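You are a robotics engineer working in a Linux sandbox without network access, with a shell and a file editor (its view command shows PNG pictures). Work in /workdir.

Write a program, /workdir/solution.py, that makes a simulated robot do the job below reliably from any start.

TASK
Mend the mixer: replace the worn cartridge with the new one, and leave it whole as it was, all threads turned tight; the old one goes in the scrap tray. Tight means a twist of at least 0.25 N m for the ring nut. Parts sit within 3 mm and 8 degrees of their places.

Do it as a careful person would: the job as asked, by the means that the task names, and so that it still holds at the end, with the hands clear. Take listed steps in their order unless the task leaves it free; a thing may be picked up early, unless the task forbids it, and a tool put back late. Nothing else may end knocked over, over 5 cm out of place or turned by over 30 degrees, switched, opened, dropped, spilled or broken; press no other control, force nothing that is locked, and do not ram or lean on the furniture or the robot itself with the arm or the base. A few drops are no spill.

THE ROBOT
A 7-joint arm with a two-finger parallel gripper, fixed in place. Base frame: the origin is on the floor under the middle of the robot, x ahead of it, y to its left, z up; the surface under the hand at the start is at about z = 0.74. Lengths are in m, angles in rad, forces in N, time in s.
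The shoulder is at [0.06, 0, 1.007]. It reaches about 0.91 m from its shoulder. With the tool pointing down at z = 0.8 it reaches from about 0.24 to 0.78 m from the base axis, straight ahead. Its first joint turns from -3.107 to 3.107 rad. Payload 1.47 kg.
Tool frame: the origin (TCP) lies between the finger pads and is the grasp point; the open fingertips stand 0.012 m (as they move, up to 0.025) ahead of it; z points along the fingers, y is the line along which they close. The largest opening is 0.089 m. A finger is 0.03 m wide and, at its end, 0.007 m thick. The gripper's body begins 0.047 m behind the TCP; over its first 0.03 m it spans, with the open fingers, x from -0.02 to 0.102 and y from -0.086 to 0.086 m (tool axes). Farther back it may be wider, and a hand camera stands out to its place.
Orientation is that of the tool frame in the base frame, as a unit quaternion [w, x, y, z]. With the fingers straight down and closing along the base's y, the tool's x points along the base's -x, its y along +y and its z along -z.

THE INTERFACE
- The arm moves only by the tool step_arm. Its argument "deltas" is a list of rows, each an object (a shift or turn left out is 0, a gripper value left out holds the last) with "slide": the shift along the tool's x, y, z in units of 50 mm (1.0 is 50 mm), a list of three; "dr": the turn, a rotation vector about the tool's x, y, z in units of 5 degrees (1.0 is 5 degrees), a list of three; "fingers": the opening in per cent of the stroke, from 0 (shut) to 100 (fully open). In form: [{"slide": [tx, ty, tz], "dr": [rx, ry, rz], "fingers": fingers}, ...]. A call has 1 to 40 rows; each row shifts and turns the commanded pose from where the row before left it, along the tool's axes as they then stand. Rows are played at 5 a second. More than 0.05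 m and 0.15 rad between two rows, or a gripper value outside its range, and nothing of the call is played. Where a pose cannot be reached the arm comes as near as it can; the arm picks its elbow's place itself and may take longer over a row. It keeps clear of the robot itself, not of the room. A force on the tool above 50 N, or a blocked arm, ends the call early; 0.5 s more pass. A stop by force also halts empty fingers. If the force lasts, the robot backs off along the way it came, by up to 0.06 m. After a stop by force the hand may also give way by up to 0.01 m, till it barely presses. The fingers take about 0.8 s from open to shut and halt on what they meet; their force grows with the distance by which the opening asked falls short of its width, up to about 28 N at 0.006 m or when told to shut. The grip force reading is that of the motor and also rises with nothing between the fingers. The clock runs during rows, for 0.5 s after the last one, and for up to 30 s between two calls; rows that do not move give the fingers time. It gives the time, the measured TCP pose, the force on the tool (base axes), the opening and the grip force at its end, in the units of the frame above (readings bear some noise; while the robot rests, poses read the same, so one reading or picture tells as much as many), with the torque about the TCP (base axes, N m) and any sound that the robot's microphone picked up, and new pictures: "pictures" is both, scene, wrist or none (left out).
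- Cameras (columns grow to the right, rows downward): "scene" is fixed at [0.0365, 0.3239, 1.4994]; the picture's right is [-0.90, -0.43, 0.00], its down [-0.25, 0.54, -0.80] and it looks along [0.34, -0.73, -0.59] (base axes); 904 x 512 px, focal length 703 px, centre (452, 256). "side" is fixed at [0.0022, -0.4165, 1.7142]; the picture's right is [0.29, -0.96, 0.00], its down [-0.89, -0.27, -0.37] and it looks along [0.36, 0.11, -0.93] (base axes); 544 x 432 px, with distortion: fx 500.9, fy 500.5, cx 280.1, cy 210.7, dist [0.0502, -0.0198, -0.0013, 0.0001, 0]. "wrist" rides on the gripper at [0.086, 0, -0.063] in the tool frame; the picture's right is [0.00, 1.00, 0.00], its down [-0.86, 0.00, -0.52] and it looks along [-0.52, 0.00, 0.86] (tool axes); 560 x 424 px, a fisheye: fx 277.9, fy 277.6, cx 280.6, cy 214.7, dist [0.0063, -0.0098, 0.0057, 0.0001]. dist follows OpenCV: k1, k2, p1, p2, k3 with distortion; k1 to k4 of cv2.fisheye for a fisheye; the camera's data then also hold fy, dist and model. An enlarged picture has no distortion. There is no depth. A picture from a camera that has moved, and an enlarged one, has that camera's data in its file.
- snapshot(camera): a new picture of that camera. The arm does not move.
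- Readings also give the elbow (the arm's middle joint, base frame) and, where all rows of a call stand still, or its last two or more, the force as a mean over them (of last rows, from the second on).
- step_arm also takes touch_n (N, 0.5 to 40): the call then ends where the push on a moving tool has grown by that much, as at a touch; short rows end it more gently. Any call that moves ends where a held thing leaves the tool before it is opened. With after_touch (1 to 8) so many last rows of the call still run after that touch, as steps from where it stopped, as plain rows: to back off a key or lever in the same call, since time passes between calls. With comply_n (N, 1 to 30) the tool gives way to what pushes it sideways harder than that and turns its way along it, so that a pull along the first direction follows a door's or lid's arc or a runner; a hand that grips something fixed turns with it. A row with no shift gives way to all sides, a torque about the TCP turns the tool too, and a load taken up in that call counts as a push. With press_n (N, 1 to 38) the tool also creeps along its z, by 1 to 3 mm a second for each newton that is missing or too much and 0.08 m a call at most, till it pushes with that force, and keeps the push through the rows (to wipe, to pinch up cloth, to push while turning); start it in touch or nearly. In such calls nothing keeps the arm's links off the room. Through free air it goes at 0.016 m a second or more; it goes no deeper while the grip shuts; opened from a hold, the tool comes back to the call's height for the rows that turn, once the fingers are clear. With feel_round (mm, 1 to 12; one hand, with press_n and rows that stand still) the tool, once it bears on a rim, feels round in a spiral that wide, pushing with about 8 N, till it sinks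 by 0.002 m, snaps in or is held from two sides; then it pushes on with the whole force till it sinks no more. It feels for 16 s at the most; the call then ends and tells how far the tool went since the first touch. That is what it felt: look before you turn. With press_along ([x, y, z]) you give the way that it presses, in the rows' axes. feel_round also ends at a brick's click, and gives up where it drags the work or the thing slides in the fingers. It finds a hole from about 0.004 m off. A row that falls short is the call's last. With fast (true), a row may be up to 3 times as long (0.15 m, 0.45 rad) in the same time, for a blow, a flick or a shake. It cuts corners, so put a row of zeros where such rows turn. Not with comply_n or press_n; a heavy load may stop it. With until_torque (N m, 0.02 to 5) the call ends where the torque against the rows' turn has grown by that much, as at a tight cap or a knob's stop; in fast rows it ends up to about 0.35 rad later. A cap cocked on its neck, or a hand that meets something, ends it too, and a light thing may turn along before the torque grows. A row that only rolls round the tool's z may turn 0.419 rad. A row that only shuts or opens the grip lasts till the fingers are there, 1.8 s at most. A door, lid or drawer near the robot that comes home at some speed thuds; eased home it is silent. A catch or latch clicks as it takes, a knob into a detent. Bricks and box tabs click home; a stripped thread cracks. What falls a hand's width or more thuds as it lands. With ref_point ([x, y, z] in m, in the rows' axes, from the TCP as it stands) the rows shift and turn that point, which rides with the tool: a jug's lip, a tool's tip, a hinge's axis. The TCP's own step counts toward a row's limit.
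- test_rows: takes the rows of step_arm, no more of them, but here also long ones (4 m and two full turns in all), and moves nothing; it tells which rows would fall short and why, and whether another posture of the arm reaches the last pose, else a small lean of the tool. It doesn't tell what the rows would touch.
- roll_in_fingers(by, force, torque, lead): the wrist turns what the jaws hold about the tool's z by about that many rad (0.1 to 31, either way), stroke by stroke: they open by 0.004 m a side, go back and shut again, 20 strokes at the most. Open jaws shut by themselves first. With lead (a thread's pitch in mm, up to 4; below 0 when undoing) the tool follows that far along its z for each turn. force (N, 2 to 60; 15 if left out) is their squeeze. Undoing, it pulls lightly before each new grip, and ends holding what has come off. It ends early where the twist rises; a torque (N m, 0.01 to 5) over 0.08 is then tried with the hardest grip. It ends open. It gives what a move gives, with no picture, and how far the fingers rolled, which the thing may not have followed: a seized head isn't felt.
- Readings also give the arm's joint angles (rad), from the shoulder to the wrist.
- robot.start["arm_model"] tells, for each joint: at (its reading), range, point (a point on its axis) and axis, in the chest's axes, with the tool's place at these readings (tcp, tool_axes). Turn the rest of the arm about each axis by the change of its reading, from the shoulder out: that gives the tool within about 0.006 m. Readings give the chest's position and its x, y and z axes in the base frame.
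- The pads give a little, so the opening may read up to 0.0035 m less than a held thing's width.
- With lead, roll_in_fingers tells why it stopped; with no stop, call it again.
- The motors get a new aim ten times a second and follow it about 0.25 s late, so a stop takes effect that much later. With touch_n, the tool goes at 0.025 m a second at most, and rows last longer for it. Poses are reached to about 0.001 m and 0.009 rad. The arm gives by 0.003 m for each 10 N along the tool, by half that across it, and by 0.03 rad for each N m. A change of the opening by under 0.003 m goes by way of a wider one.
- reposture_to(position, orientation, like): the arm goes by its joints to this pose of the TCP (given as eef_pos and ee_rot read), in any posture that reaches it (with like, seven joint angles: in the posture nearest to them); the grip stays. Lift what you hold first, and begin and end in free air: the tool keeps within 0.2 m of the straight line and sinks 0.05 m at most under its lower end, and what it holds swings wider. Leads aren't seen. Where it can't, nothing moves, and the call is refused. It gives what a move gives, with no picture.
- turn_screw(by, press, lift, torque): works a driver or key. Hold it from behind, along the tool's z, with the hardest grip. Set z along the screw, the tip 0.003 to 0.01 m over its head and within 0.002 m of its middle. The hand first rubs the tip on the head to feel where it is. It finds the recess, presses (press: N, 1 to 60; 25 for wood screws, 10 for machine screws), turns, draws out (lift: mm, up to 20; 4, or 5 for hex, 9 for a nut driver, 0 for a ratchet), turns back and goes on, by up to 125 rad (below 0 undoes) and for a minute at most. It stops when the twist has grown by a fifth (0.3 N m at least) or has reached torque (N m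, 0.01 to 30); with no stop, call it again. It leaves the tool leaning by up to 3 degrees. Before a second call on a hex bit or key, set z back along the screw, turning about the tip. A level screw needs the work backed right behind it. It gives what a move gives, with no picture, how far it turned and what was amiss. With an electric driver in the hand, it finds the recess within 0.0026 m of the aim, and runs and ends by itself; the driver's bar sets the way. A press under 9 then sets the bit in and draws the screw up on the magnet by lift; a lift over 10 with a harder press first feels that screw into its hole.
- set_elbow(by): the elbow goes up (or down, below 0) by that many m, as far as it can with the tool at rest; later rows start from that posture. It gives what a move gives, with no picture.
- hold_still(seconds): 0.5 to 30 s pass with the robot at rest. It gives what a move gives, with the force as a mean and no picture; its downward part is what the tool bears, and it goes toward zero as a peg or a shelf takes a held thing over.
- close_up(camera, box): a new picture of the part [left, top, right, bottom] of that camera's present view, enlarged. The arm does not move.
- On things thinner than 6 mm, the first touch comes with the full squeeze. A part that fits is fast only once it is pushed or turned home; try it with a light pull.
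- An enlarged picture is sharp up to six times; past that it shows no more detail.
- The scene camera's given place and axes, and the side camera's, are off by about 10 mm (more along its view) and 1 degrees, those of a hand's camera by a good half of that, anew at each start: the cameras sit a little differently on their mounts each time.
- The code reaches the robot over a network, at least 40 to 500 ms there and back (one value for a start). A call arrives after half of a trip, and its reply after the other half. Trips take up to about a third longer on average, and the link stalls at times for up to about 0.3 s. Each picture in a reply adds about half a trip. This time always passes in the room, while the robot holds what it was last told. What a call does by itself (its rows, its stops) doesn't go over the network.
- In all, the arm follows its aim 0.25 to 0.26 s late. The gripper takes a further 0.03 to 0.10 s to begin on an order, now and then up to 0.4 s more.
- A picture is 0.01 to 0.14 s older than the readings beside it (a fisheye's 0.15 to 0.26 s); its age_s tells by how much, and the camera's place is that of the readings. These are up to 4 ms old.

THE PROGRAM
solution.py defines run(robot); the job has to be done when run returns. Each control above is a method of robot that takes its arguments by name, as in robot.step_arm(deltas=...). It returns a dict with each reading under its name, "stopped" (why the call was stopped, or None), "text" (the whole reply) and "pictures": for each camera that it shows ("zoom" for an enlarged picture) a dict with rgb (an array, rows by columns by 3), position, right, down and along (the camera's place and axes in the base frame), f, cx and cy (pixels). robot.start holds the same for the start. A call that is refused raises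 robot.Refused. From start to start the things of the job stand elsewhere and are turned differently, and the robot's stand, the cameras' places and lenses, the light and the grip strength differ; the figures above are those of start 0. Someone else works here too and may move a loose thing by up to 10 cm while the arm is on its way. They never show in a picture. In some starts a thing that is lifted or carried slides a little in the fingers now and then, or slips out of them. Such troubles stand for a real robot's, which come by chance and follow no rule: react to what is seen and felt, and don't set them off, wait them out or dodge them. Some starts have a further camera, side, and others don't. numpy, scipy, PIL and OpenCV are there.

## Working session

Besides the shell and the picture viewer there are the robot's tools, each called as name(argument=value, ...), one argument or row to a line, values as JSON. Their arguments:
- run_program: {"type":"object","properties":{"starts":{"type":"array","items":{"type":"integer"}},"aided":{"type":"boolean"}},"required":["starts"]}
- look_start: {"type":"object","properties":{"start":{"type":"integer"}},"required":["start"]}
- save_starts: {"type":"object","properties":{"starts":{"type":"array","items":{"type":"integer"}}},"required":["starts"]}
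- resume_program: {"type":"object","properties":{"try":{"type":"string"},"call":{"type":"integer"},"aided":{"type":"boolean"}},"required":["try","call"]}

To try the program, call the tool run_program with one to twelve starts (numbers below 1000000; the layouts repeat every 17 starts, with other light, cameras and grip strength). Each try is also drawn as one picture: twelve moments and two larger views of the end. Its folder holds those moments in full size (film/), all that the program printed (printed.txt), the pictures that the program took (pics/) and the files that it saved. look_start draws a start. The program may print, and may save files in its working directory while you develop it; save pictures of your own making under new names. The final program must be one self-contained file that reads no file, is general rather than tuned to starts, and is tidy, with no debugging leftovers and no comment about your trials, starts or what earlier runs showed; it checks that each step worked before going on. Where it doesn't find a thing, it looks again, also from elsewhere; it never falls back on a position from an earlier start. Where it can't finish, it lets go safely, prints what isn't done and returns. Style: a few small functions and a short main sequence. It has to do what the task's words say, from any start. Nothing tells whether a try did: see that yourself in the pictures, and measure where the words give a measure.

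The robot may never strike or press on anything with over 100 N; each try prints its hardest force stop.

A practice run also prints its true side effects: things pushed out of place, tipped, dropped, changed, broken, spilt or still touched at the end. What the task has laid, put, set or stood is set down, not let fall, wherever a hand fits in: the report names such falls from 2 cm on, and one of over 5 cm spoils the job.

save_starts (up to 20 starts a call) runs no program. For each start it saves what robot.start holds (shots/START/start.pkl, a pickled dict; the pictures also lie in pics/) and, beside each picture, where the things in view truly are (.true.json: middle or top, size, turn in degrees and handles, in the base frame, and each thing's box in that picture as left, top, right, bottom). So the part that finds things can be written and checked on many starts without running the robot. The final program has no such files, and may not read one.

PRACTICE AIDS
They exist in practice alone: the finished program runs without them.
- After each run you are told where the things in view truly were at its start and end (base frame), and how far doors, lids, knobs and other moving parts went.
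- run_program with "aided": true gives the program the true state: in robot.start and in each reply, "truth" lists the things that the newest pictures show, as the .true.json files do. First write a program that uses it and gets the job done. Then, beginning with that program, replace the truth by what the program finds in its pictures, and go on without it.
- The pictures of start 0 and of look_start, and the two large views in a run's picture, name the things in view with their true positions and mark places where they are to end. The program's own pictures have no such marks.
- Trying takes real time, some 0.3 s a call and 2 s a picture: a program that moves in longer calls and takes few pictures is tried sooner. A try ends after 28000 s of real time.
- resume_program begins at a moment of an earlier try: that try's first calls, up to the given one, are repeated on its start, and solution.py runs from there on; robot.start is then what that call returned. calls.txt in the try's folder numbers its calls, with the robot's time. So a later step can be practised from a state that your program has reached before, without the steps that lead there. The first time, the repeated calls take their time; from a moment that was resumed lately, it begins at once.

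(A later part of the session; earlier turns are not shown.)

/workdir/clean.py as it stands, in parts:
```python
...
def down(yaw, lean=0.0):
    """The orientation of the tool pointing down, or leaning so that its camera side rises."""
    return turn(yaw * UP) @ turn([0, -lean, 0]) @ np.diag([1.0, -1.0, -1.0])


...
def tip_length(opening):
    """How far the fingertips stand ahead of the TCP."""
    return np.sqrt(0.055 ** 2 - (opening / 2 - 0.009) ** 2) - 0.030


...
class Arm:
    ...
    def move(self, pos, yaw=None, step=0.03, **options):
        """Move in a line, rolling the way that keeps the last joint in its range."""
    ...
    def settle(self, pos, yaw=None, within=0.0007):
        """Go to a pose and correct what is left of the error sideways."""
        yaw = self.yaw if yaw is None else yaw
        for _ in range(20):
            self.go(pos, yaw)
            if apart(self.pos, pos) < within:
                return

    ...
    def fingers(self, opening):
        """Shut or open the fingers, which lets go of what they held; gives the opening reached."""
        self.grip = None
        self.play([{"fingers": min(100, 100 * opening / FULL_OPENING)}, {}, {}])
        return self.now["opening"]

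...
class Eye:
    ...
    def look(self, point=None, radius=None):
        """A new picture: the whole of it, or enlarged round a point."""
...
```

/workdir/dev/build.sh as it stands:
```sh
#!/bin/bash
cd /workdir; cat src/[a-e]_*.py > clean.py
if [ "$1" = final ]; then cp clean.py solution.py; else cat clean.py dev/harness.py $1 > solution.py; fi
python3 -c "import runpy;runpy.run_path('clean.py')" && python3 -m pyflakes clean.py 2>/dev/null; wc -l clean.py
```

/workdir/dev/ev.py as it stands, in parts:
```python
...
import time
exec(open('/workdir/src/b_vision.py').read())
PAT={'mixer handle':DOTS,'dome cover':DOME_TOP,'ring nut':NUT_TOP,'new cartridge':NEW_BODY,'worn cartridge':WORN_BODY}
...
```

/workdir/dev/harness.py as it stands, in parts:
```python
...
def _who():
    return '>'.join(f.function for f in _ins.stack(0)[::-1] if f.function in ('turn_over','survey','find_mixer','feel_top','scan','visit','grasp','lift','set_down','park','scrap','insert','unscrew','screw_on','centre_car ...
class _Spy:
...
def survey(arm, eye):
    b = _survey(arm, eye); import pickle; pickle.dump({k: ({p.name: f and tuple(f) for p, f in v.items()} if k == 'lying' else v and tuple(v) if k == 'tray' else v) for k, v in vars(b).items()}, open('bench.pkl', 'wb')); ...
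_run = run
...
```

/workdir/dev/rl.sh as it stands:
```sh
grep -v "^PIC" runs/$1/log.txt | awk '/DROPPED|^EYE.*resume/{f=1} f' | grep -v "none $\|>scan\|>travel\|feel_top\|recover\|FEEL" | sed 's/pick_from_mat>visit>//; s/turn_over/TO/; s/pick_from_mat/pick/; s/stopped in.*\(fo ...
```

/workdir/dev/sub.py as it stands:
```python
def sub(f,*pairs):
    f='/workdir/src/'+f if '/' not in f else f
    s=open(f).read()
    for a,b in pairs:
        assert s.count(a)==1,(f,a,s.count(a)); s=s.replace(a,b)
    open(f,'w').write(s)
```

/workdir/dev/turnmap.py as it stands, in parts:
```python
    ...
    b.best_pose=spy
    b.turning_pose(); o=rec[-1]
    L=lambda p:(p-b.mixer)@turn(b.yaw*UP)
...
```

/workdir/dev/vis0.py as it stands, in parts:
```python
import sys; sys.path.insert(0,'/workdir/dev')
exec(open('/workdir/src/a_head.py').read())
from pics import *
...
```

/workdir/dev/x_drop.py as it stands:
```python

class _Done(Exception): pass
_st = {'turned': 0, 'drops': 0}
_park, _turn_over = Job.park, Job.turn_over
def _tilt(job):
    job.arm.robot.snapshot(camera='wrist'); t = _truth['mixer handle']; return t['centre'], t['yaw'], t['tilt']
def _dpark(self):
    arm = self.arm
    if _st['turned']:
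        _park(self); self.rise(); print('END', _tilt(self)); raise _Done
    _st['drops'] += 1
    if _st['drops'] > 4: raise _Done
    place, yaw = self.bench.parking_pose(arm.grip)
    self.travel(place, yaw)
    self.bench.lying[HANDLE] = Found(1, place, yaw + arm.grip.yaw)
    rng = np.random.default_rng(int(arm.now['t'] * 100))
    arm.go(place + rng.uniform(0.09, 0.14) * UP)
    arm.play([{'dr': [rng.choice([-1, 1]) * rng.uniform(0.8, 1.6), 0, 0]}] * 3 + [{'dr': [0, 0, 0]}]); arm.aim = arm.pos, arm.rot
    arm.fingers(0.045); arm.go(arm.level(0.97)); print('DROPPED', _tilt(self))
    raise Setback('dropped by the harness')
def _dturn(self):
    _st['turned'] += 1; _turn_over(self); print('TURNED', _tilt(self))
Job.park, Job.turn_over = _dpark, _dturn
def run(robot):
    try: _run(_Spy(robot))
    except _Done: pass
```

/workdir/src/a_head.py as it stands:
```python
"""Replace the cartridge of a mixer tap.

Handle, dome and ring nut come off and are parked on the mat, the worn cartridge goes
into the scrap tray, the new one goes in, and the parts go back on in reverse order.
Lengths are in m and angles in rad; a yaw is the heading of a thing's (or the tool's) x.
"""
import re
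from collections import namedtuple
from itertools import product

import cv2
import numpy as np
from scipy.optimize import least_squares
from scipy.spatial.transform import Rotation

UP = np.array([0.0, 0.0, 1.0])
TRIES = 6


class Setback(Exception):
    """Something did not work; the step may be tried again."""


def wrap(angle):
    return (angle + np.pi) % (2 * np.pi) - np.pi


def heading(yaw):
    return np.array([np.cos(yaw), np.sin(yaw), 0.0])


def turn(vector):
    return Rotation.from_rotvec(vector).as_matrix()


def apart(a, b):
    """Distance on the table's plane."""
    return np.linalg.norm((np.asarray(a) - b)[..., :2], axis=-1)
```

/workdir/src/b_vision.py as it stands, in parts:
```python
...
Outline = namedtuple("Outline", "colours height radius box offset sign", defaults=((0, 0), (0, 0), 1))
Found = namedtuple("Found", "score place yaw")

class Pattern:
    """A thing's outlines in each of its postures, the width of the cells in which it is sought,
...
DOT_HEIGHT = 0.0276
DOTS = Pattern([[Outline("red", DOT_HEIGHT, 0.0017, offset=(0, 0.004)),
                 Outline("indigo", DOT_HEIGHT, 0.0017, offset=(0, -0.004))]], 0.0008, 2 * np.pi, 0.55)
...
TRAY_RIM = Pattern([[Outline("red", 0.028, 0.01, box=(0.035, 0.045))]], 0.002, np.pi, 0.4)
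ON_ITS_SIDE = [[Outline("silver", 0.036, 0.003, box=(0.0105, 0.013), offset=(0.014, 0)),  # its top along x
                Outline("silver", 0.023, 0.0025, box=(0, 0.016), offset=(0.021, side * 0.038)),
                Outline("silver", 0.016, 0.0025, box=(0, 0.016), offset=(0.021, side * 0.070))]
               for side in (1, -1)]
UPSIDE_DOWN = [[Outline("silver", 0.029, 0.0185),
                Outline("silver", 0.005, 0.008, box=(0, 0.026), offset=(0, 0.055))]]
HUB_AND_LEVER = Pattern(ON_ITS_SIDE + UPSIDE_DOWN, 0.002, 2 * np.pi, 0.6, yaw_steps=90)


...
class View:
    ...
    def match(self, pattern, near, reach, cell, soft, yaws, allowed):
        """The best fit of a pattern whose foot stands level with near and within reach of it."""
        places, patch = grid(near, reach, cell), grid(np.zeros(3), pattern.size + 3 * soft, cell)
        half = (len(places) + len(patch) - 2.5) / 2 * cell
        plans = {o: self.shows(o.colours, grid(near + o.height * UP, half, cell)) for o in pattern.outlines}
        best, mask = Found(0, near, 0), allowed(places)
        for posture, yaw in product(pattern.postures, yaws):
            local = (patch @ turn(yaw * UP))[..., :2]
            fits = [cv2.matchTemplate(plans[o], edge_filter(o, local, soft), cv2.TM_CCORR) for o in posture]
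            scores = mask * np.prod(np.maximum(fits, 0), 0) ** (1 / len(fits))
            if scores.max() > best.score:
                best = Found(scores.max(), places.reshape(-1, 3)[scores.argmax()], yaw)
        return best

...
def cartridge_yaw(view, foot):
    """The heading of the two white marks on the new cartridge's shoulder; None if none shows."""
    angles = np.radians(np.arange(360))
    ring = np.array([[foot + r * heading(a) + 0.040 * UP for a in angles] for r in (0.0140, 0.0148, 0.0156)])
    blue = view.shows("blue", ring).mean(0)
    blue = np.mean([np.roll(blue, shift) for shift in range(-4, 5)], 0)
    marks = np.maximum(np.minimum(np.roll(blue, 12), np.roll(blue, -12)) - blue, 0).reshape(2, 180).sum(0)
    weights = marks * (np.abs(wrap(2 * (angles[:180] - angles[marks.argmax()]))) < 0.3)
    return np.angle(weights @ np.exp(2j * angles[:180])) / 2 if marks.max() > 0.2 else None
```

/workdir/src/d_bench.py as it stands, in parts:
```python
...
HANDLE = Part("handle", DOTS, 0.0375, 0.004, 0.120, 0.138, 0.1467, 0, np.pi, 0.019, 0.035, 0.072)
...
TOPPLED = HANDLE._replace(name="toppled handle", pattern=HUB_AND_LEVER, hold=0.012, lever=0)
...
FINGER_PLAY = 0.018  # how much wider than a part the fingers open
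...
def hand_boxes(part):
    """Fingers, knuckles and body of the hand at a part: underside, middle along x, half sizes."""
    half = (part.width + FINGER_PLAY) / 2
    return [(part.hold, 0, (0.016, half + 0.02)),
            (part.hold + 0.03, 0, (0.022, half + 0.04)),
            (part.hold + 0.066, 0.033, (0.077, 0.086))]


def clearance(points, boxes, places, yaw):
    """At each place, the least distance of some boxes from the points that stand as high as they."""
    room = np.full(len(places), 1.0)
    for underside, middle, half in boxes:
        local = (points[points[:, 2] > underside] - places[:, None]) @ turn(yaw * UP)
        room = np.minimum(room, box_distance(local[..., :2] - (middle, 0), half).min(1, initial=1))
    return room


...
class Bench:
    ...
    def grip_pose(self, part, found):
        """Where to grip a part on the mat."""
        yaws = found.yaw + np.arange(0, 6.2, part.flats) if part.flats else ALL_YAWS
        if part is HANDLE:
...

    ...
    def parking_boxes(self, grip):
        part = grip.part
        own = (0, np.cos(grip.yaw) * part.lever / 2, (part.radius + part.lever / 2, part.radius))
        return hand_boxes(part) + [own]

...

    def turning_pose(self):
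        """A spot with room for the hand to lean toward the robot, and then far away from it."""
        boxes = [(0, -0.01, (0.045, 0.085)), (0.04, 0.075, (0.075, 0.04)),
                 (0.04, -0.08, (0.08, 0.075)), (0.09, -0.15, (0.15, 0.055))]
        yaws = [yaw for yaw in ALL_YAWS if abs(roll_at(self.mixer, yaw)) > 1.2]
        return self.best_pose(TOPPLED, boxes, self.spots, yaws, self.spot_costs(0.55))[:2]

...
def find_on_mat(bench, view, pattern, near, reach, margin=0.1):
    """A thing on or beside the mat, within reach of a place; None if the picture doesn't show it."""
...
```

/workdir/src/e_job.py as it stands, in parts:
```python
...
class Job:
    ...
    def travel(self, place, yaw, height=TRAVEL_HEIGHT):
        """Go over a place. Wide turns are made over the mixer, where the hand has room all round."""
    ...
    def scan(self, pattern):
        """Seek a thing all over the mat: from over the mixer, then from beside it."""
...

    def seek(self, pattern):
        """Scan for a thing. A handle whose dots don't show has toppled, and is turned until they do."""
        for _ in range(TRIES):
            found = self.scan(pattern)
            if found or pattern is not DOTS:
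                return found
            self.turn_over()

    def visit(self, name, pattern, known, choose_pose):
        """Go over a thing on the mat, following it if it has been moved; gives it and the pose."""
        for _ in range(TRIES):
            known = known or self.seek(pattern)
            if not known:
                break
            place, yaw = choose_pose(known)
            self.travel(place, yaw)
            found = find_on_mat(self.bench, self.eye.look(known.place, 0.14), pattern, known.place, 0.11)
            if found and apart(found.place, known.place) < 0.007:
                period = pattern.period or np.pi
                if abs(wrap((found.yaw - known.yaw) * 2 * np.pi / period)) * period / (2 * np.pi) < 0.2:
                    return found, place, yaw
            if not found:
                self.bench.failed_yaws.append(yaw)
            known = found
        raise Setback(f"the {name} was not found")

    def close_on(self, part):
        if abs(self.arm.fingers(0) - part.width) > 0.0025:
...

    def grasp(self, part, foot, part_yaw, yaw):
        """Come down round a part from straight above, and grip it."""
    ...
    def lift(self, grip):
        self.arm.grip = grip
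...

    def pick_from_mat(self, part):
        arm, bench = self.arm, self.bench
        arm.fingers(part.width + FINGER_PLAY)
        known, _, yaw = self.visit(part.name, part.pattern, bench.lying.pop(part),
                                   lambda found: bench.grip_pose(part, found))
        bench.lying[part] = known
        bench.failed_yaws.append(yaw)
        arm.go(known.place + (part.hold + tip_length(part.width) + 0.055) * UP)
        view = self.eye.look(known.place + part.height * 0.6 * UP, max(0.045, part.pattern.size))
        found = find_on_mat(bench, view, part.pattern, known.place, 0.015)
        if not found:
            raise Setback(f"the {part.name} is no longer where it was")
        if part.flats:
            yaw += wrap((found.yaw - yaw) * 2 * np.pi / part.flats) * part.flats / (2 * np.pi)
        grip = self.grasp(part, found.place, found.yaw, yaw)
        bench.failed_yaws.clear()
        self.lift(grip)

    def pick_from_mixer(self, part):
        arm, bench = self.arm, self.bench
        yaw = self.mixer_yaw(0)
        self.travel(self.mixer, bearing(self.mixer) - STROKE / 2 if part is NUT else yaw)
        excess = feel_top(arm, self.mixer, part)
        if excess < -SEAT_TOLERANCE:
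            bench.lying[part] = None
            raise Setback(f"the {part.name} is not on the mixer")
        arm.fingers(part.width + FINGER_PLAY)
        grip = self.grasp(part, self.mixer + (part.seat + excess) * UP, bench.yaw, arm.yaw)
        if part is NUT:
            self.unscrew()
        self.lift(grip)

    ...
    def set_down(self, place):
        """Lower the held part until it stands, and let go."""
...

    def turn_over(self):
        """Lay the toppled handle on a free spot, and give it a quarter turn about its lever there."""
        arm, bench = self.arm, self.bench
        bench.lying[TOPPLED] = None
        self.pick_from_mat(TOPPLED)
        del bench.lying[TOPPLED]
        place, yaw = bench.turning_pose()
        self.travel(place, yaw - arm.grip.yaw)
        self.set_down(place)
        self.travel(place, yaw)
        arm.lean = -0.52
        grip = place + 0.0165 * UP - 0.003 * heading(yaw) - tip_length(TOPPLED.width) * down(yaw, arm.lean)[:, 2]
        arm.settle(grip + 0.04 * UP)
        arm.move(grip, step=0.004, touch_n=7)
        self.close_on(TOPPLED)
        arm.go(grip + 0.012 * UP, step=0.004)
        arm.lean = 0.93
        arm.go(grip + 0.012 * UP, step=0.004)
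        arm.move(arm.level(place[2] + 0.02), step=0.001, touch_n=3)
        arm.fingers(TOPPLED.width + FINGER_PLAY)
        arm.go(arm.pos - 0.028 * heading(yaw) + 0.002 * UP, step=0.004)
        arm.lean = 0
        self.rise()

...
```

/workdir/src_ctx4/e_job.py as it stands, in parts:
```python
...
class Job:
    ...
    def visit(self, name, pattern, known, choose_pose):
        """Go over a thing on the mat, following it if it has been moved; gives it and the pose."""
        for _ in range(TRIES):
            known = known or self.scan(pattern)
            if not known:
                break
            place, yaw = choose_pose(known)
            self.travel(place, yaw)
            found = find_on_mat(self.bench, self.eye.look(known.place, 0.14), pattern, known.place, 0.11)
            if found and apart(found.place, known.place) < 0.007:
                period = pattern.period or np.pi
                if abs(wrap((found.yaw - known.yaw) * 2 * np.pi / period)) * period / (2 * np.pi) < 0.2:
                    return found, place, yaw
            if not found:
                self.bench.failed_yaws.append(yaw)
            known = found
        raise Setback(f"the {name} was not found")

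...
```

View /workdir/m.png

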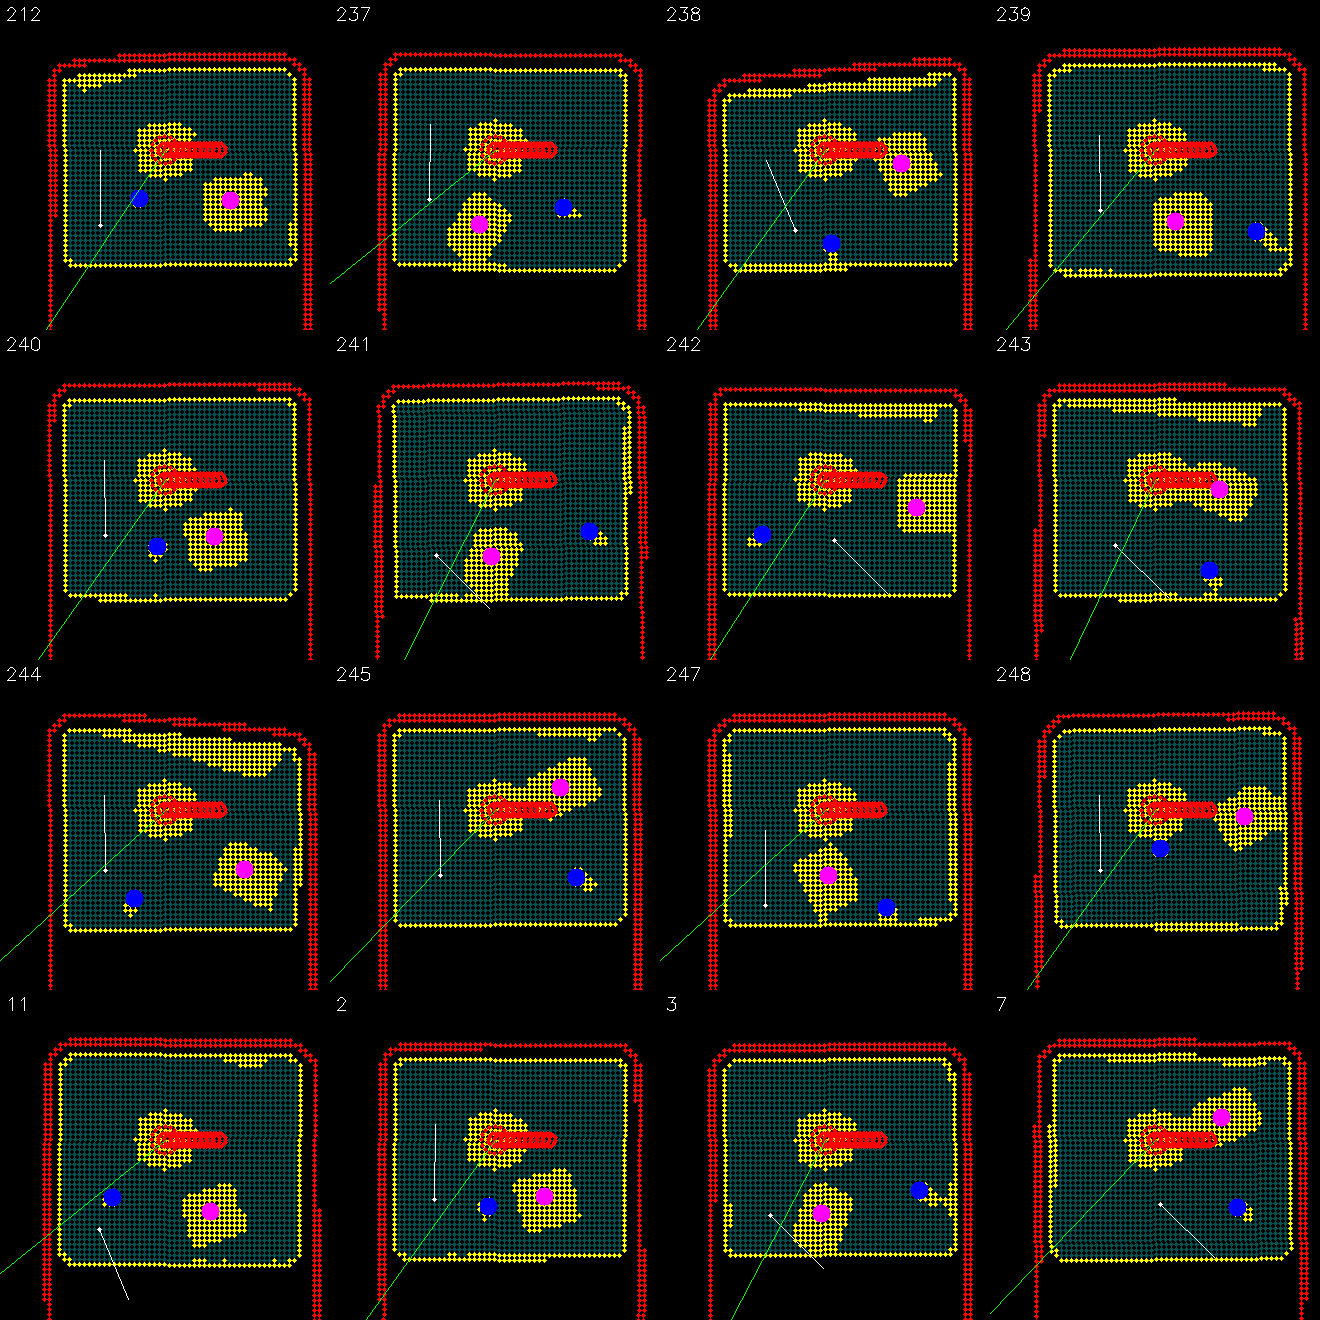

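```bash
cd /workdir; cp -r src src_ctx5; cat > /tmp/e.py <<'EOF'
exec(open('/workdir/dev/sub.py').read())
sub('a_head.py', ('''def wrap(angle):
    return (angle + np.pi) % (2 * np.pi) - np.pi''', '''def wrap(angle, period=2 * np.pi):
    return (angle + period / 2) % period - period / 2'''))
sub('b_vision.py',
 ('Found = namedtuple("Found", "score place yaw")', 'Found = namedtuple("Found", "score place yaw posture", defaults=[None])'),
 ('''ON_ITS_SIDE = [[Outline("silver", 0.036, 0.003, box=(0.0105, 0.013), offset=(0.014, 0)),  # its top along x
                Outline("silver", 0.023, 0.0025, box=(0, 0.016), offset=(0.021, side * 0.038)),
                Outline("silver", 0.016, 0.0025, box=(0, 0.016), offset=(0.021, side * 0.070))]
               for side in (1, -1)]
UPSIDE_DOWN = [[Outline("silver", 0.029, 0.0185),
                Outline("silver", 0.005, 0.008, box=(0, 0.026), offset=(0, 0.055))]]
HUB_AND_LEVER = Pattern(ON_ITS_SIDE + UPSIDE_DOWN, 0.002, 2 * np.pi, 0.6, yaw_steps=90)
''', '''LEVER_LEFT, LEVER_RIGHT = ([Outline("silver", 0.036, 0.003, box=(0.0105, 0.013), offset=(0.014, 0)),
                            Outline("silver", 0.023, 0.0025, box=(0, 0.016), offset=(0.021, side * 0.038)),
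                            Outline("silver", 0.016, 0.0025, box=(0, 0.016), offset=(0.021, side * 0.070))]
                           for side in (1, -1))  # the handle on its side, with its top along x
UPSIDE_DOWN, UPRIGHT = ([Outline("silver", 0.028, 0.0185),
                         Outline("silver", height, 0.008, box=(0, 0.026), offset=(0, 0.055))]
                        for height in (0.005, 0.03))
HUB_AND_LEVER = Pattern([LEVER_LEFT, LEVER_RIGHT, UPSIDE_DOWN, UPRIGHT], 0.002, 2 * np.pi, 0.6, yaw_steps=90)
'''),
 ('places.reshape(-1, 3)[scores.argmax()], yaw)', 'places.reshape(-1, 3)[scores.argmax()], yaw, posture)'),
 ('np.abs(wrap(2 * (angles[:180] - angles[marks.argmax()]))) < 0.3', 'np.abs(wrap(angles[:180] - angles[marks.argmax()], np.pi)) < 0.15'),
)
sub('d_bench.py',
 ('''    """Fingers, knuckles and body of the hand at a part: underside, middle along x, half sizes."""''',
  '''    """Fingers, knuckles and body of the hand at a part: underside, middle and half sizes of each."""'''),
 ('''    return [(part.hold, 0, (0.016, half + 0.02)),
            (part.hold + 0.03, 0, (0.022, half + 0.04)),
            (part.hold + 0.066, 0.033, (0.077, 0.086))]''',
  '''    return [(part.hold, (0, 0), (0.016, half + 0.02)),
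            (part.hold + 0.03, (0, 0), (0.022, half + 0.04)),
            (part.hold + 0.066, (0.033, 0), (0.077, 0.086))]'''),
 ('local[..., :2] - (middle, 0), half', 'local[..., :2] - middle, half'),
 ('own = (0, np.cos(grip.yaw) * part.lever / 2, (', 'own = (0, (np.cos(grip.yaw) * part.lever / 2, 0), ('),
 ('''    def turning_pose(self):
        """A spot with room for the hand to lean toward the robot, and then far away from it."""
        boxes = [(0, -0.01, (0.045, 0.085)), (0.04, 0.075, (0.075, 0.04)),
                 (0.04, -0.08, (0.08, 0.075)), (0.09, -0.15, (0.15, 0.055))]''',
  '''    def turning_pose(self, posture):
        """A spot for the toppled handle, with room for the hand to lean both ways."""
        side = -1 if posture is LEVER_RIGHT else 1
        boxes = [(0, (-0.01, 0), (0.045, 0.05)), (0, (0.01, side * 0.045), (0.03, 0.045)),
                 (0.04, (0.075, 0), (0.075, 0.04)), (0.04, (-0.08, 0), (0.08, 0.075)),
                 (0.09, (-0.15, 0), (0.15, 0.055))]'''),
)
sub('e_job.py',
 ('''    def seek(self, pattern):
        """Scan for a thing. A handle whose dots don't show has toppled, and is turned until they do."""
        for _ in range(TRIES):
            found = self.scan(pattern)
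            if found or pattern is not DOTS:
                return found
            self.turn_over()

''', ''),
 ('''            known = known or self.seek(pattern)
''', '''            known = known or self.scan(pattern)
            if not known and pattern is DOTS:
                known = self.right_handle()
'''),
 ('''            if found and apart(found.place, known.place) < 0.007:
                period = pattern.period or np.pi
                if abs(wrap((found.yaw - known.yaw) * 2 * np.pi / period)) * period / (2 * np.pi) < 0.2:
                    return found, place, yaw
            if not found:
                self.bench.failed_yaws.append(yaw)
''', '''            if not found:
                self.bench.failed_yaws.append(yaw)
            elif apart(found.place, known.place) < 0.007 \\
                    and abs(wrap(found.yaw - known.yaw, pattern.period or np.pi)) < 0.2:
                return found, place, yaw
'''),
 ('max(0.045, part.pattern.size))', '0.045)'),
 ('yaw += wrap((found.yaw - yaw) * 2 * np.pi / part.flats) * part.flats / (2 * np.pi)', 'yaw += wrap(found.yaw - yaw, part.flats)'),
 ('''            bench.lying[part] = None
            raise Setback(f"the {part.name} is not on the mixer")
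''', '''            bench.lying[part] = None
            return self.pick_from_mat(part)
'''),
 ('''    def turn_over(self):
        """Lay the toppled handle on a free spot, and give it a quarter turn about its lever there."""
        arm, bench = self.arm, self.bench
        bench.lying[TOPPLED] = None
        self.pick_from_mat(TOPPLED)
        del bench.lying[TOPPLED]
        place, yaw = bench.turning_pose()
        self.travel(place, yaw - arm.grip.yaw)
        self.set_down(place)
        self.travel(place, yaw)
        arm.lean = -0.52
        grip = place + 0.0165 * UP - 0.003 * heading(yaw) - tip_length(TOPPLED.width) * down(yaw, arm.lean)[:, 2]
        arm.settle(grip + 0.04 * UP)
        arm.move(grip, step=0.004, touch_n=7)
        self.close_on(TOPPLED)
''', '''    def right_handle(self):
        """Seek the handle by its shape, and turn it over until its dots show; gives it then."""
        bench, known = self.bench, None
        for _ in range(TRIES):
            known, _, yaw = self.visit(HANDLE.name, HUB_AND_LEVER, known, lambda found: bench.grip_pose(TOPPLED, found))
            upright = find_on_mat(bench, self.eye.look(known.place + DOT_HEIGHT * UP, 0.05), DOTS, known.place, 0.03)
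            if upright:
                return upright
            part = TOPPLED._replace(hold=0.015) if known.posture is UPSIDE_DOWN else TOPPLED
            bench.failed_yaws.append(yaw)
            self.lift(self.grasp(part, known.place, known.yaw, yaw + wrap(known.yaw - yaw, np.pi)))
            bench.failed_yaws.clear()
            known = Found(1, *bench.turning_pose(known.posture))
            self.travel(known.place, known.yaw - self.arm.grip.yaw)
            self.set_down(known.place)
            self.quarter_turn(part, known.place, known.yaw)
        return None

    def quarter_turn(self, part, place, yaw):
        """Turn the toppled handle about its lever: grip it leaning one way, set it down leaning the other."""
        arm = self.arm
        self.travel(place, yaw)
        arm.lean = -0.52
        tips = place + (part.hold + 0.0045) * UP - 0.003 * heading(yaw)
        grip = tips - tip_length(part.width) * down(yaw, arm.lean)[:, 2]
        arm.settle(grip + 0.04 * UP)
        arm.move(grip, step=0.004, touch_n=7)
        self.close_on(part)
'''),
 ('arm.fingers(TOPPLED.width + FINGER_PLAY)', 'arm.fingers(part.width + FINGER_PLAY)'),
)
EOF
python3 /tmp/e.py; sed -i "s/'turn_over'/'quarter_turn'/g" dev/harness.py; sed -i "s/tuple(f)/tuple(f[:3])/; s/tuple(v)/tuple(v[:3])/" dev/harness.py
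sed -i 's/b.turning_pose(); o=rec\[-1\]/b.turning_pose(LEVER_LEFT); r0=rec[-1][2]; b.turning_pose(LEVER_RIGHT); o=rec[-1]; print("%.3f"%r0,end=" ")/' dev/turnmap.py
dev/build.sh; python3 dev/turnmap.py
```

```text
1055 clean.py
-0.003 033_start212 8 [0.42 0.53] spot [-0.02 -0.17] yaw 158 room -0.004 reach 0.495
0.000 033_start237 16 [ 0.44 -0.46] spot [-0.13  0.03] yaw 112 room -0.003 reach 0.526
-0.006 033_start238 0 [ 0.43 -0.27] spot [-0.07 -0.1 ] yaw -180 room -0.006 reach 0.337
0.017 033_start239 1 [0.46 0.48] spot [-0.11 -0.12] yaw -90 room 0.007 reach 0.468
0.000 033_start240 2 [ 0.43 -0.27] spot [ 0.211 -0.189] yaw -90 room -0.000 reach 0.510
-0.015 033_start241 3 [0.36 0.58] spot [-0.107 -0.182] yaw -89 room -0.000 reach 0.449
0.017 033_start242 4 [0.36 0.48] spot [ 0.019 -0.14 ] yaw 135 room 0.010 reach 0.473
0.012 033_start243 5 [0.32 0.53] spot [-0.079 -0.141] yaw 135 room 0.009 reach 0.432
0.000 033_start244 6 [ 0.44 -0.41] spot [ 0.02 -0.14] yaw 135 room 0.007 reach 0.494
0.014 033_start245 7 [ 0.44 -0.36] spot [-0.039 -0.16 ] yaw -180 room 0.020 reach 0.389
0.000 033_start247 9 [ 0.44 -0.41] spot [-0.11 -0.12] yaw -90 room -0.000 reach 0.398
0.017 033_start248 10 [0.42 0.49] spot [-0.088 -0.141] yaw 136 room 0.006 reach 0.435
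0.003 051_start11 11 [ 0.43 -0.47] spot [-0.03 -0.12] yaw 112 room -0.001 reach 0.504
-0.003 051_start2 2 [ 0.43 -0.27] spot [-0.111 -0.119] yaw -90 room 0.000 reach 0.298
-0.016 051_start3 3 [0.37 0.59] spot [-0.1  -0.16] yaw -90 room -0.010 reach 0.472
0.016 051_start7 7 [ 0.43 -0.36] spot [ 0.011 -0.15 ] yaw 136 room 0.016 reach 0.437
```

```bash
cd /workdir; sed -i 's/Job.turn_over/Job.quarter_turn/g; s/def _dturn(self):/def _dturn(self, *a):/; s/_turn_over(self);/_turn_over(self, *a);/' dev/x_drop.py; sed -i "s/'quarter_turn','survey'/'quarter_turn','right_handle','survey'/" dev/harness.py; sed -i 's/s\/turn_over\/TO\//s\/right_handle\/RH\/; s\/quarter_turn\/QT\//' dev/rl.sh; dev/build.sh dev/x_drop.py
```

```text
1055 clean.py
```

run_program(
  starts=[2,7,3,11,8,16],
  aided=true,
)

```text
start 2: the program ran to its end; ended at 998 s after 554 calls; force stops 0; side effects: none; picture: runs/052_start2/film.png
truly, at the start (base frame, m): new cartridge middle [0.302, -0.25, 0.777], turned 65.0 degrees; dome cover middle [0.435, -0.265, 0.843], turned -90.0 degrees; mixer handle middle [0.435, -0.301, 0.878], turned -90.0 degrees; scrap top [0.323, -0.363, 0.744], turned 12.0 degrees; scrap tray middle [0.323, -0.363, 0.754], turned 12.0 degrees; carrier handle middle [0.265, -0.027, 0.828], turned -90.0 degrees; tap leaflet middle [0.697, -0.307, 0.873], turned -90.0 degrees
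truly, at the end (base frame, m): new cartridge middle [0.302, -0.25, 0.777], turned 65.0 degrees; dome cover middle [0.435, -0.265, 0.843], turned -90.0 degrees; mixer handle middle [0.559, -0.025, 0.754], turned 39.0 degrees; worn cartridge middle [0.435, -0.265, 0.84], turned -90.0 degrees; scrap top [0.323, -0.363, 0.744], turned 12.0 degrees; scrap tray middle [0.323, -0.363, 0.754], turned 12.0 degrees; tap leaflet middle [0.697, -0.307, 0.873], turned -90.0 degrees; carrier handle middle [0.265, -0.027, 0.828], turned -90.0 degrees; yellow hood middle [0.435, -0.005, 0.763], turned -90.0 degrees; green hood middle [0.492, -0.007, 0.763], turned -88.0 degrees; pink hood middle [0.355, -0.005, 0.763], turned -90.0 degrees; vent insert middle [0.265, 0.043, 0.749], turned -90.0 degrees
DROPPED ([0.535, -0.032, 0.754], 31.0, 90)
Setback: dropped by the harness
Setback: the fingers met something on their way to the toppled handle
Setback: the toppled handle is not between the fingers as it should be
Setback: the handle was not found
Setback: the handle was not found
Setback: the handle was not found
Not done: take off the handle; take off the dome; unscrew the ring nut; put the worn cartridge in the scrap tray; put in the new cartridge; screw the ring nut tight; put on the dome; put on the handle

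start 7: the program ran to its end; ended at 483 s after 232 calls; force stops 0; side effects: none; picture: runs/052_start7/film.png
truly, at the start (base frame, m): new cartridge middle [0.3, -0.529, 0.777], turned -108.0 degrees; dome cover middle [0.435, -0.365, 0.843], turned -90.0 degrees; mixer handle middle [0.435, -0.401, 0.878], turned -90.0 degrees; scrap top [0.476, -0.497, 0.744], turned -154.0 degrees; carrier handle middle [0.265, -0.127, 0.828], turned -90.0 degrees; pink hood middle [0.355, -0.105, 0.763], turned -90.0 degrees; yellow hood middle [0.435, -0.105, 0.763], turned -90.0 degrees; green collar middle [0.36, 0.01, 0.749], turned -90.0 degrees; green hood middle [0.52, -0.105, 0.763], turned -90.0 degrees; vent insert middle [0.265, -0.057, 0.749], turned -90.0 degrees; vent insert middle [0.265, 0.009, 0.749], turned -90.0 degrees; pink collar middle [0.36, 0.095, 0.749], turned -90.0 degrees; vent insert middle [0.265, 0.075, 0.749], turned -90.0 degrees; bottle carrier middle [0.482, 0.095, 0.753], turned -90.0 degrees
truly, at the end (base frame, m): new cartridge middle [0.3, -0.529, 0.777], turned -108.0 degrees; ring nut middle [0.435, -0.365, 0.837], turned -90.0 degrees; dome cover middle [0.435, -0.365, 0.843], turned -90.0 degrees; mixer handle middle [0.298, -0.229, 0.758], turned 135.0 degrees; worn cartridge middle [0.435, -0.365, 0.84], turned -90.0 degrees; scrap top [0.476, -0.497, 0.744], turned -154.0 degrees; carrier handle middle [0.265, -0.127, 0.828], turned -90.0 degrees; pink hood middle [0.355, -0.105, 0.763], turned -90.0 degrees; yellow hood middle [0.435, -0.105, 0.763], turned -90.0 degrees; vent insert middle [0.265, -0.057, 0.749], turned -90.0 degrees; green hood middle [0.52, -0.105, 0.763], turned -90.0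 degrees; green collar middle [0.36, 0.01, 0.749], turned -90.0 degrees; scrap tray middle [0.476, -0.497, 0.754], turned -154.0 degrees; vent insert middle [0.265, 0.075, 0.749], turned -90.0 degrees; tap leaflet middle [0.689, -0.37, 0.873], turned -95.0 degrees; pink collar middle [0.36, 0.095, 0.749], turned -90.0 degrees
DROPPED ([0.371, -0.22, 0.753], -48.0, 175)
Setback: dropped by the harness
TURNED ([0.32, -0.239, 0.754], 137.0, 90)
TURNED ([0.316, -0.234, 0.758], 120.0, 0)
END ([0.298, -0.229, 0.758], 135.0, 0)

start 3: the program ran to its end; ended at 1478 s after 670 calls; force stops 0; side effects: none; picture: runs/052_start3/film.png
truly, at the start (base frame, m): new cartridge middle [0.554, 0.483, 0.777], turned 91.0 degrees; dome cover middle [0.365, 0.585, 0.843], turned 0.0 degrees; mixer handle middle [0.401, 0.585, 0.878], turned 0.0 degrees; scrap top [0.36, 0.434, 0.744], turned -20.0 degrees; carrier handle middle [0.127, 0.415, 0.828], turned 0.0 degrees; scrap tray middle [0.36, 0.434, 0.754], turned -20.0 degrees
truly, at the end (base frame, m): new cartridge middle [0.554, 0.483, 0.777], turned 91.0 degrees; ring nut middle [0.365, 0.585, 0.837], turned 0.0 degrees; dome cover middle [0.365, 0.585, 0.843], turned 0.0 degrees; mixer handle middle [0.246, 0.479, 0.758], turned -90.0 degrees; worn cartridge middle [0.365, 0.585, 0.84], turned 0.0 degrees; scrap top [0.361, 0.433, 0.744], turned -20.0 degrees; carrier handle middle [0.121, 0.418, 0.828], turned 4.0 degrees; pink hood middle [0.105, 0.505, 0.763], turned 0.0 degrees; yellow hood middle [0.105, 0.585, 0.763], turned 0.0 degrees; scrap tray middle [0.361, 0.433, 0.754], turned -20.0 degrees; green hood middle [0.105, 0.67, 0.763], turned 0.0 degrees; vent insert middle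 [0.057, 0.415, 0.749], turned 0.0 degrees; green collar middle [-0.01, 0.51, 0.749], turned 0.0 degrees; vent insert middle [-0.009, 0.415, 0.749], turned 0.0 degrees; tap leaflet middle [0.385, 0.859, 0.873], turned 1.0 degrees; vent insert middle [-0.075, 0.415, 0.749], turned 0.0 degrees
DROPPED ([0.27, 0.513, 0.753], 22.0, 175)
Setback: dropped by the harness
TURNED ([0.203, 0.431, 0.754], -133.0, 90)
TURNED ([0.191, 0.437, 0.754], -134.0, 90)
Setback: the handle was not found
TURNED ([0.191, 0.438, 0.754], -137.0, 90)
TURNED ([0.206, 0.423, 0.758], -149.0, 0)
Setback: the handle is no longer where it was
Setback: the handle slipped out of the fingers
TURNED ([0.205, 0.432, 0.754], -130.0, 90)
TURNED ([0.208, 0.423, 0.758], -148.0, 0)
END ([0.246, 0.479, 0.758], -90.0, 0)

start 11: the program ran to its end; ended at 1225 s after 663 calls; force stops 0; side effects: none; picture: runs/052_start11/film.png
truly, at the start (base frame, m): new cartridge middle [0.321, -0.361, 0.777], turned -68.0 degrees; dome cover middle [0.435, -0.465, 0.843], turned -90.0 degrees; mixer handle middle [0.435, -0.501, 0.878], turned -90.0 degrees; scrap top [0.295, -0.555, 0.744], turned -163.0 degrees; carrier handle middle [0.265, -0.227, 0.828], turned -90.0 degrees; pink hood middle [0.355, -0.205, 0.763], turned -90.0 degrees; scrap tray middle [0.295, -0.555, 0.754], turned -163.0 degrees; yellow hood middle [0.435, -0.205, 0.763], turned -90.0 degrees; vent insert middle [0.265, -0.157, 0.749], turned -90.0 degrees; green hood middle [0.52, -0.205, 0.763], turned -90.0 degrees; vent insert middle [0.265, -0.091, 0.749], turned -90.0 degrees
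truly, at the end (base frame, m): new cartridge middle [0.321, -0.361, 0.777], turned -68.0 degrees; dome cover middle [0.435, -0.465, 0.843], turned -90.0 degrees; mixer handle middle [0.569, -0.322, 0.753], turned -91.0 degrees; worn cartridge middle [0.435, -0.465, 0.84], turned -90.0 degrees; scrap top [0.295, -0.555, 0.744], turned -163.0 degrees; scrap tray middle [0.295, -0.555, 0.754], turned -163.0 degrees; tap leaflet middle [0.713, -0.467, 0.873], turned -105.0 degrees; carrier handle middle [0.265, -0.227, 0.828], turned -90.0 degrees; yellow hood middle [0.435, -0.205, 0.763], turned -90.0 degrees; pink hood middle [0.355, -0.205, 0.763], turned -90.0 degrees; green hood middle [0.52, -0.205, 0.763], turned -90.0 degrees; vent insert middle [0.265, -0.157, 0.749], turned -90.0 degrees
DROPPED ([0.569, -0.322, 0.753], -91.0, 175)
Setback: dropped by the harness
Setback: the handle was not found
Setback: the handle was not found
Setback: the handle was not found
Setback: the handle was not found
Setback: the handle was not found
Not done: take off the handle; take off the dome; unscrew the ring nut; put the worn cartridge in the scrap tray; put in the new cartridge; screw the ring nut tight; put on the dome; put on the handle

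start 8: the program ran to its end; ended at 577 s after 236 calls; force stops 0; side effects: none; picture: runs/052_start8/film.png
truly, at the start (base frame, m): new cartridge middle [0.365, 0.438, 0.777], turned -15.0 degrees; dome cover middle [0.415, 0.535, 0.843], turned 0.0 degrees; mixer handle middle [0.451, 0.535, 0.878], turned 0.0 degrees; scrap top [0.546, 0.433, 0.744], turned -82.0 degrees; scrap tray middle [0.546, 0.433, 0.754], turned -82.0 degrees; carrier handle middle [0.177, 0.365, 0.828], turned 0.0 degrees
truly, at the end (base frame, m): new cartridge middle [0.365, 0.438, 0.777], turned -15.0 degrees; ring nut middle [0.415, 0.535, 0.837], turned 0.0 degrees; dome cover middle [0.415, 0.535, 0.843], turned 0.0 degrees; mixer handle middle [0.291, 0.565, 0.758], turned -2.0 degrees; worn cartridge middle [0.415, 0.535, 0.84], turned 0.0 degrees; scrap top [0.546, 0.433, 0.744], turned -82.0 degrees; yellow hood middle [0.155, 0.535, 0.763], turned 0.0 degrees; green hood middle [0.155, 0.62, 0.763], turned 0.0 degrees; pink hood middle [0.155, 0.455, 0.763], turned 0.0 degrees; carrier handle middle [0.177, 0.365, 0.828], turned 0.0 degrees; tap leaflet middle [0.423, 0.801, 0.873], turned 16.0 degrees; green collar middle [0.04, 0.46, 0.749], turned 0.0 degrees; vent insert middle [0.107, 0.365, 0.749], turned 0.0 degrees; vent insert middle [0.041, 0.365, 0.749], turned 0.0 degrees; bottle carrier middle [-0.045, 0.583, 0.753], turned 0.0 degrees; pink collar middle [-0.045, 0.46, 0.749], turned 0.0 degrees
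DROPPED ([0.26, 0.583, 0.753], 64.0, 175)
Setback: dropped by the harness
TURNED ([0.313, 0.373, 0.754], 4.0, 90)
TURNED ([0.315, 0.371, 0.758], -19.0, 0)
END ([0.291, 0.565, 0.758], -2.0, 0)

start 16: the program ran to its end; ended at 458 s after 221 calls; force stops 0; side effects: bb hood green was pushed out of place; picture: runs/052_start16/film.png
truly, at the start (base frame, m): new cartridge middle [0.32, -0.602, 0.777], turned -159.0 degrees; dome cover middle [0.435, -0.465, 0.843], turned -90.0 degrees; mixer handle middle [0.435, -0.501, 0.878], turned -90.0 degrees; scrap top [0.287, -0.435, 0.744], turned 58.0 degrees; carrier handle middle [0.265, -0.227, 0.828], turned -90.0 degrees; scrap tray middle [0.287, -0.435, 0.754], turned 58.0 degrees
truly, at the end (base frame, m): new cartridge middle [0.32, -0.602, 0.777], turned -159.0 degrees; ring nut middle [0.435, -0.465, 0.837], turned -90.0 degrees; dome cover middle [0.435, -0.465, 0.843], turned -90.0 degrees; mixer handle middle [0.476, -0.34, 0.758], turned -90.0 degrees; worn cartridge middle [0.435, -0.465, 0.84], turned -90.0 degrees; scrap top [0.286, -0.436, 0.744], turned 59.0 degrees; yellow hood middle [0.435, -0.205, 0.763], turned -90.0 degrees; pink hood middle [0.355, -0.205, 0.763], turned -90.0 degrees; green hood middle [0.574, -0.176, 0.763], turned -109.0 degrees; carrier handle middle [0.265, -0.227, 0.828], turned -90.0 degrees; tap leaflet middle [0.713, -0.464, 0.873], turned -100.0 degrees; scrap tray middle [0.286, -0.436, 0.754], turned 59.0 degrees; green collar middle [0.36, -0.09, 0.749], turned -90.0 degrees; vent insert middle [0.265, -0.157, 0.749], turned -90.0 degrees; vent insert middle [0.265, -0.091, 0.749], turned -90.0 degrees; bottle carrier middle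 [0.483, -0.005, 0.753], turned -90.0 degrees
DROPPED ([0.516, -0.198, 0.754], 73.0, 90)
Setback: dropped by the harness
TURNED ([0.308, -0.347, 0.758], -87.0, 0)
END ([0.476, -0.34, 0.758], -90.0, 0)
```

```bash
cd /workdir; grep -n "FIND.*toppled\|POSE\|PRINT" runs/052_start11/log.txt | head -40; echo; grep -v "^PIC" runs/052_start3/log.txt | grep -v "none $" | grep "FIND.*\(toppled\|mixer h\)\|POSE\|PRINT" | tail -n +9 | head -60
```

```text
79:POSE handle 1626 [-0.16  0.04] yaw 0 room 0.019
86:PRINT DROPPED ([0.569, -0.322, 0.753], -91.0, 175)
87:PRINT Setback: dropped by the harness
91:POSE handle 1 [-0.16  0.04] yaw 0 room 0.022
157:FIND 116 toppled reach 0.260 none 
162:FIND 120 toppled reach 0.260 none 
167:FIND 124 toppled reach 0.260 0.62 [ 0.5673 -0.2833  0.7399] 
168:POSE toppled handle 1 [-0.182  0.132] yaw -90 room -0.038
173:FIND 128 toppled reach 0.110 none 
177:FIND 131 toppled reach 0.260 none 
182:FIND 135 toppled reach 0.260 none 
187:FIND 139 toppled reach 0.260 0.62 [ 0.5673 -0.2835  0.7399] 
188:POSE toppled handle 1 [-0.182  0.132] yaw -90 room -0.037
193:FIND 143 toppled reach 0.110 none 
197:FIND 146 toppled reach 0.260 none 
202:FIND 150 toppled reach 0.260 none 
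207:FIND 154 toppled reach 0.260 0.61 [ 0.5673 -0.2833  0.7399] 
208:POSE toppled handle 1 [-0.182  0.132] yaw -90 room -0.038
213:FIND 158 toppled reach 0.110 none 
217:FIND 161 toppled reach 0.260 none 
222:FIND 165 toppled reach 0.260 none 
227:FIND 169 toppled reach 0.260 0.60 [ 0.5673 -0.2833  0.7399] 
228:POSE toppled handle 1 [-0.182  0.132] yaw -90 room -0.038
233:FIND 173 toppled reach 0.110 none 
237:FIND 176 toppled reach 0.260 none 
242:FIND 180 toppled reach 0.260 none 
247:FIND 184 toppled reach 0.260 none 
252:FIND 188 toppled reach 0.260 none 
257:FIND 192 toppled reach 0.330 none 
263:FIND 197 toppled reach 0.330 none 
269:FIND 202 toppled reach 0.330 none 
275:FIND 207 toppled reach 0.330 none 
281:FIND 212 toppled reach 0.330 none 
287:FIND 217 toppled reach 0.330 none 
288:PRINT Setback: the handle was not found
362:FIND 279 toppled reach 0.260 none 
367:FIND 283 toppled reach 0.260 none 
372:FIND 287 toppled reach 0.260 none 
377:FIND 291 toppled reach 0.260 none 
382:FIND 295 toppled reach 0.330 none 

POSE handle 1440 [-0.16 -0.04] yaw 0 room 0.016
PRINT DROPPED ([0.27, 0.513, 0.753], 22.0, 175)
PRINT Setback: dropped by the harness
POSE handle 1 [-0.16 -0.04] yaw 0 room 0.016
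FIND 117 toppled reach 0.250 0.73 [0.2385 0.4995 0.7398] 
POSE toppled handle 1 [-0.127 -0.086] yaw -68 room -0.002
FIND 120 toppled reach 0.110 0.66 [0.2368 0.499  0.7398] 
POSE toppled handle 1440 [-0.11 -0.15] yaw 135 room -0.016
PRINT TURNED ([0.203, 0.431, 0.754], -133.0, 90)
POSE toppled handle 1 [-0.11 -0.15] yaw -45 room 0.019
FIND 163 toppled reach 0.250 0.61 [0.2433 0.4455 0.7398] 
POSE toppled handle 1 [-0.122 -0.14 ] yaw -51 room 0.013
FIND 167 toppled reach 0.110 0.62 [0.239  0.442  0.7398] 
POSE toppled handle 1440 [-0.11 -0.15] yaw 135 room -0.016
PRINT TURNED ([0.191, 0.437, 0.754], -134.0, 90)
POSE toppled handle 1 [-0.11 -0.15] yaw -45 room 0.019
PRINT Setback: the handle was not found
FIND 349 toppled reach 0.320 0.63 [0.2313 0.451  0.7398] 
POSE toppled handle 1 [-0.134 -0.135] yaw -51 room 0.004
FIND 366 toppled reach 0.250 0.60 [0.2348 0.456  0.7398] 
POSE toppled handle 1 [-0.13 -0.13] yaw -52 room 0.005
FIND 370 toppled reach 0.110 0.61 [0.2273 0.448  0.7398] 
POSE toppled handle 1 [-0.138 -0.138] yaw -50 room -0.001
FIND 373 toppled reach 0.110 0.60 [0.227  0.4477 0.7398] 
POSE toppled handle 1440 [-0.11 -0.15] yaw 135 room -0.016
PRINT TURNED ([0.191, 0.438, 0.754], -137.0, 90)
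POSE toppled handle 1 [-0.11 -0.15] yaw -45 room 0.019
FIND 414 toppled reach 0.250 0.60 [0.2335 0.4502 0.7398] 
POSE toppled handle 1 [-0.132 -0.135] yaw -55 room 0.003
FIND 417 toppled reach 0.110 0.62 [0.2275 0.4462 0.7398] 
POSE toppled handle 1 [-0.138 -0.139] yaw -54 room 0.001
FIND 420 toppled reach 0.110 0.62 [0.2275 0.4467 0.7398] 
POSE toppled handle 1440 [-0.11 -0.15] yaw 135 room -0.016
PRINT TURNED ([0.206, 0.423, 0.758], -149.0, 0)
POSE toppled handle 1 [-0.11 -0.15] yaw -45 room 0.019
FIND 457 toppled reach 0.110 0.62 [0.2378 0.4395 0.7398] 
POSE toppled handle 1 [-0.127 -0.146] yaw -61 room 0.006
FIND 462 toppled reach 0.110 0.64 [0.2365 0.44   0.7398] 
FIND 464 mixer handle reach 0.030 0.94 [0.2374 0.441  0.7398] err 0.8 yaw -0.3
POSE handle 1 [-0.128 -0.145] yaw 31 room -0.022
FIND 469 mixer handle reach 0.110 0.92 [0.2377 0.4416 0.7398] err 0.9 yaw -1.0
PRINT Setback: the handle is no longer where it was
POSE handle 1 [-0.128 -0.144] yaw 30 room -0.021
FIND 478 mixer handle reach 0.110 0.92 [0.2147 0.4993 0.7398] err 0.7 yaw 1.0
POSE handle 1 [-0.151 -0.086] yaw 12 room 0.004
FIND 483 mixer handle reach 0.110 0.92 [0.2148 0.5005 0.7398] err 0.8 yaw 1.0
FIND 486 mixer handle reach 0.015 0.92 [0.2143 0.5002 0.7398] err 0.3 yaw 1.0
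PRINT Setback: the handle slipped out of the fingers
POSE handle 1 [-0.15  -0.085] yaw 12 room 0.004
FIND 554 toppled reach 0.250 0.62 [0.2415 0.4382 0.7398] 
POSE toppled handle 1 [-0.124 -0.147] yaw -79 room 0.004
FIND 558 toppled reach 0.110 0.60 [0.2385 0.4327 0.7398] 
POSE toppled handle 1440 [-0.11 -0.15] yaw 135 room -0.016
PRINT TURNED ([0.205, 0.432, 0.754], -130.0, 90)
POSE toppled handle 1 [-0.11 -0.15] yaw -45 room 0.019
FIND 599 toppled reach 0.250 0.61 [0.2453 0.4487 0.7398] 
POSE toppled handle 1 [-0.12  -0.137] yaw -48 room 0.017
FIND 603 toppled reach 0.110 0.64 [0.241  0.4447 0.7398] 
POSE toppled handle 1440 [-0.11 -0.15] yaw 135 room -0.016
PRINT TURNED ([0.208, 0.423, 0.758], -148.0, 0)
```

```bash
cd /workdir; for r in runs/0[0-3]*; do s=$(grep -h "slipped" $r/printed.txt 2>/dev/null | sed 's/Setback: the //; s/ slipped out of the fingers//' | tr '\n' ','); if [ -n "$s" ]; then echo "$(basename $r): $s => $(tail -1 $r/printed.txt | cut -c1-60)"; fi; done; for n in 020 021 022 023 024 025 026 027 028 029 030 031 032 033; do echo -n "$n:$(ls -d runs/${n}_* 2>/dev/null | wc -l) "; done
```

```text
019_start205: ring nut, => The mixer is mended.
019_start208: handle, => Not done: put on the handle
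019_start209: new cartridge, => The mixer is mended.
019_start210: new cartridge, => The mixer is mended.
023_start204: handle, => Not done: take off the handle; take off the dome; unscrew th
023_start222: new cartridge, => The mixer is mended.
024_start219: handle, => Not done: take off the handle; take off the dome; unscrew th
033_start241: handle, => Not done: take off the handle; take off the dome; unscrew th
033_start242: handle, => Not done: take off the handle; take off the dome; unscrew th
033_start248: new cartridge, => The mixer is mended.
020:1 021:1 022:1 023:12 024:12 025:1 026:1 027:1 028:1 029:1 030:1 031:1 032:1 033:12 
```

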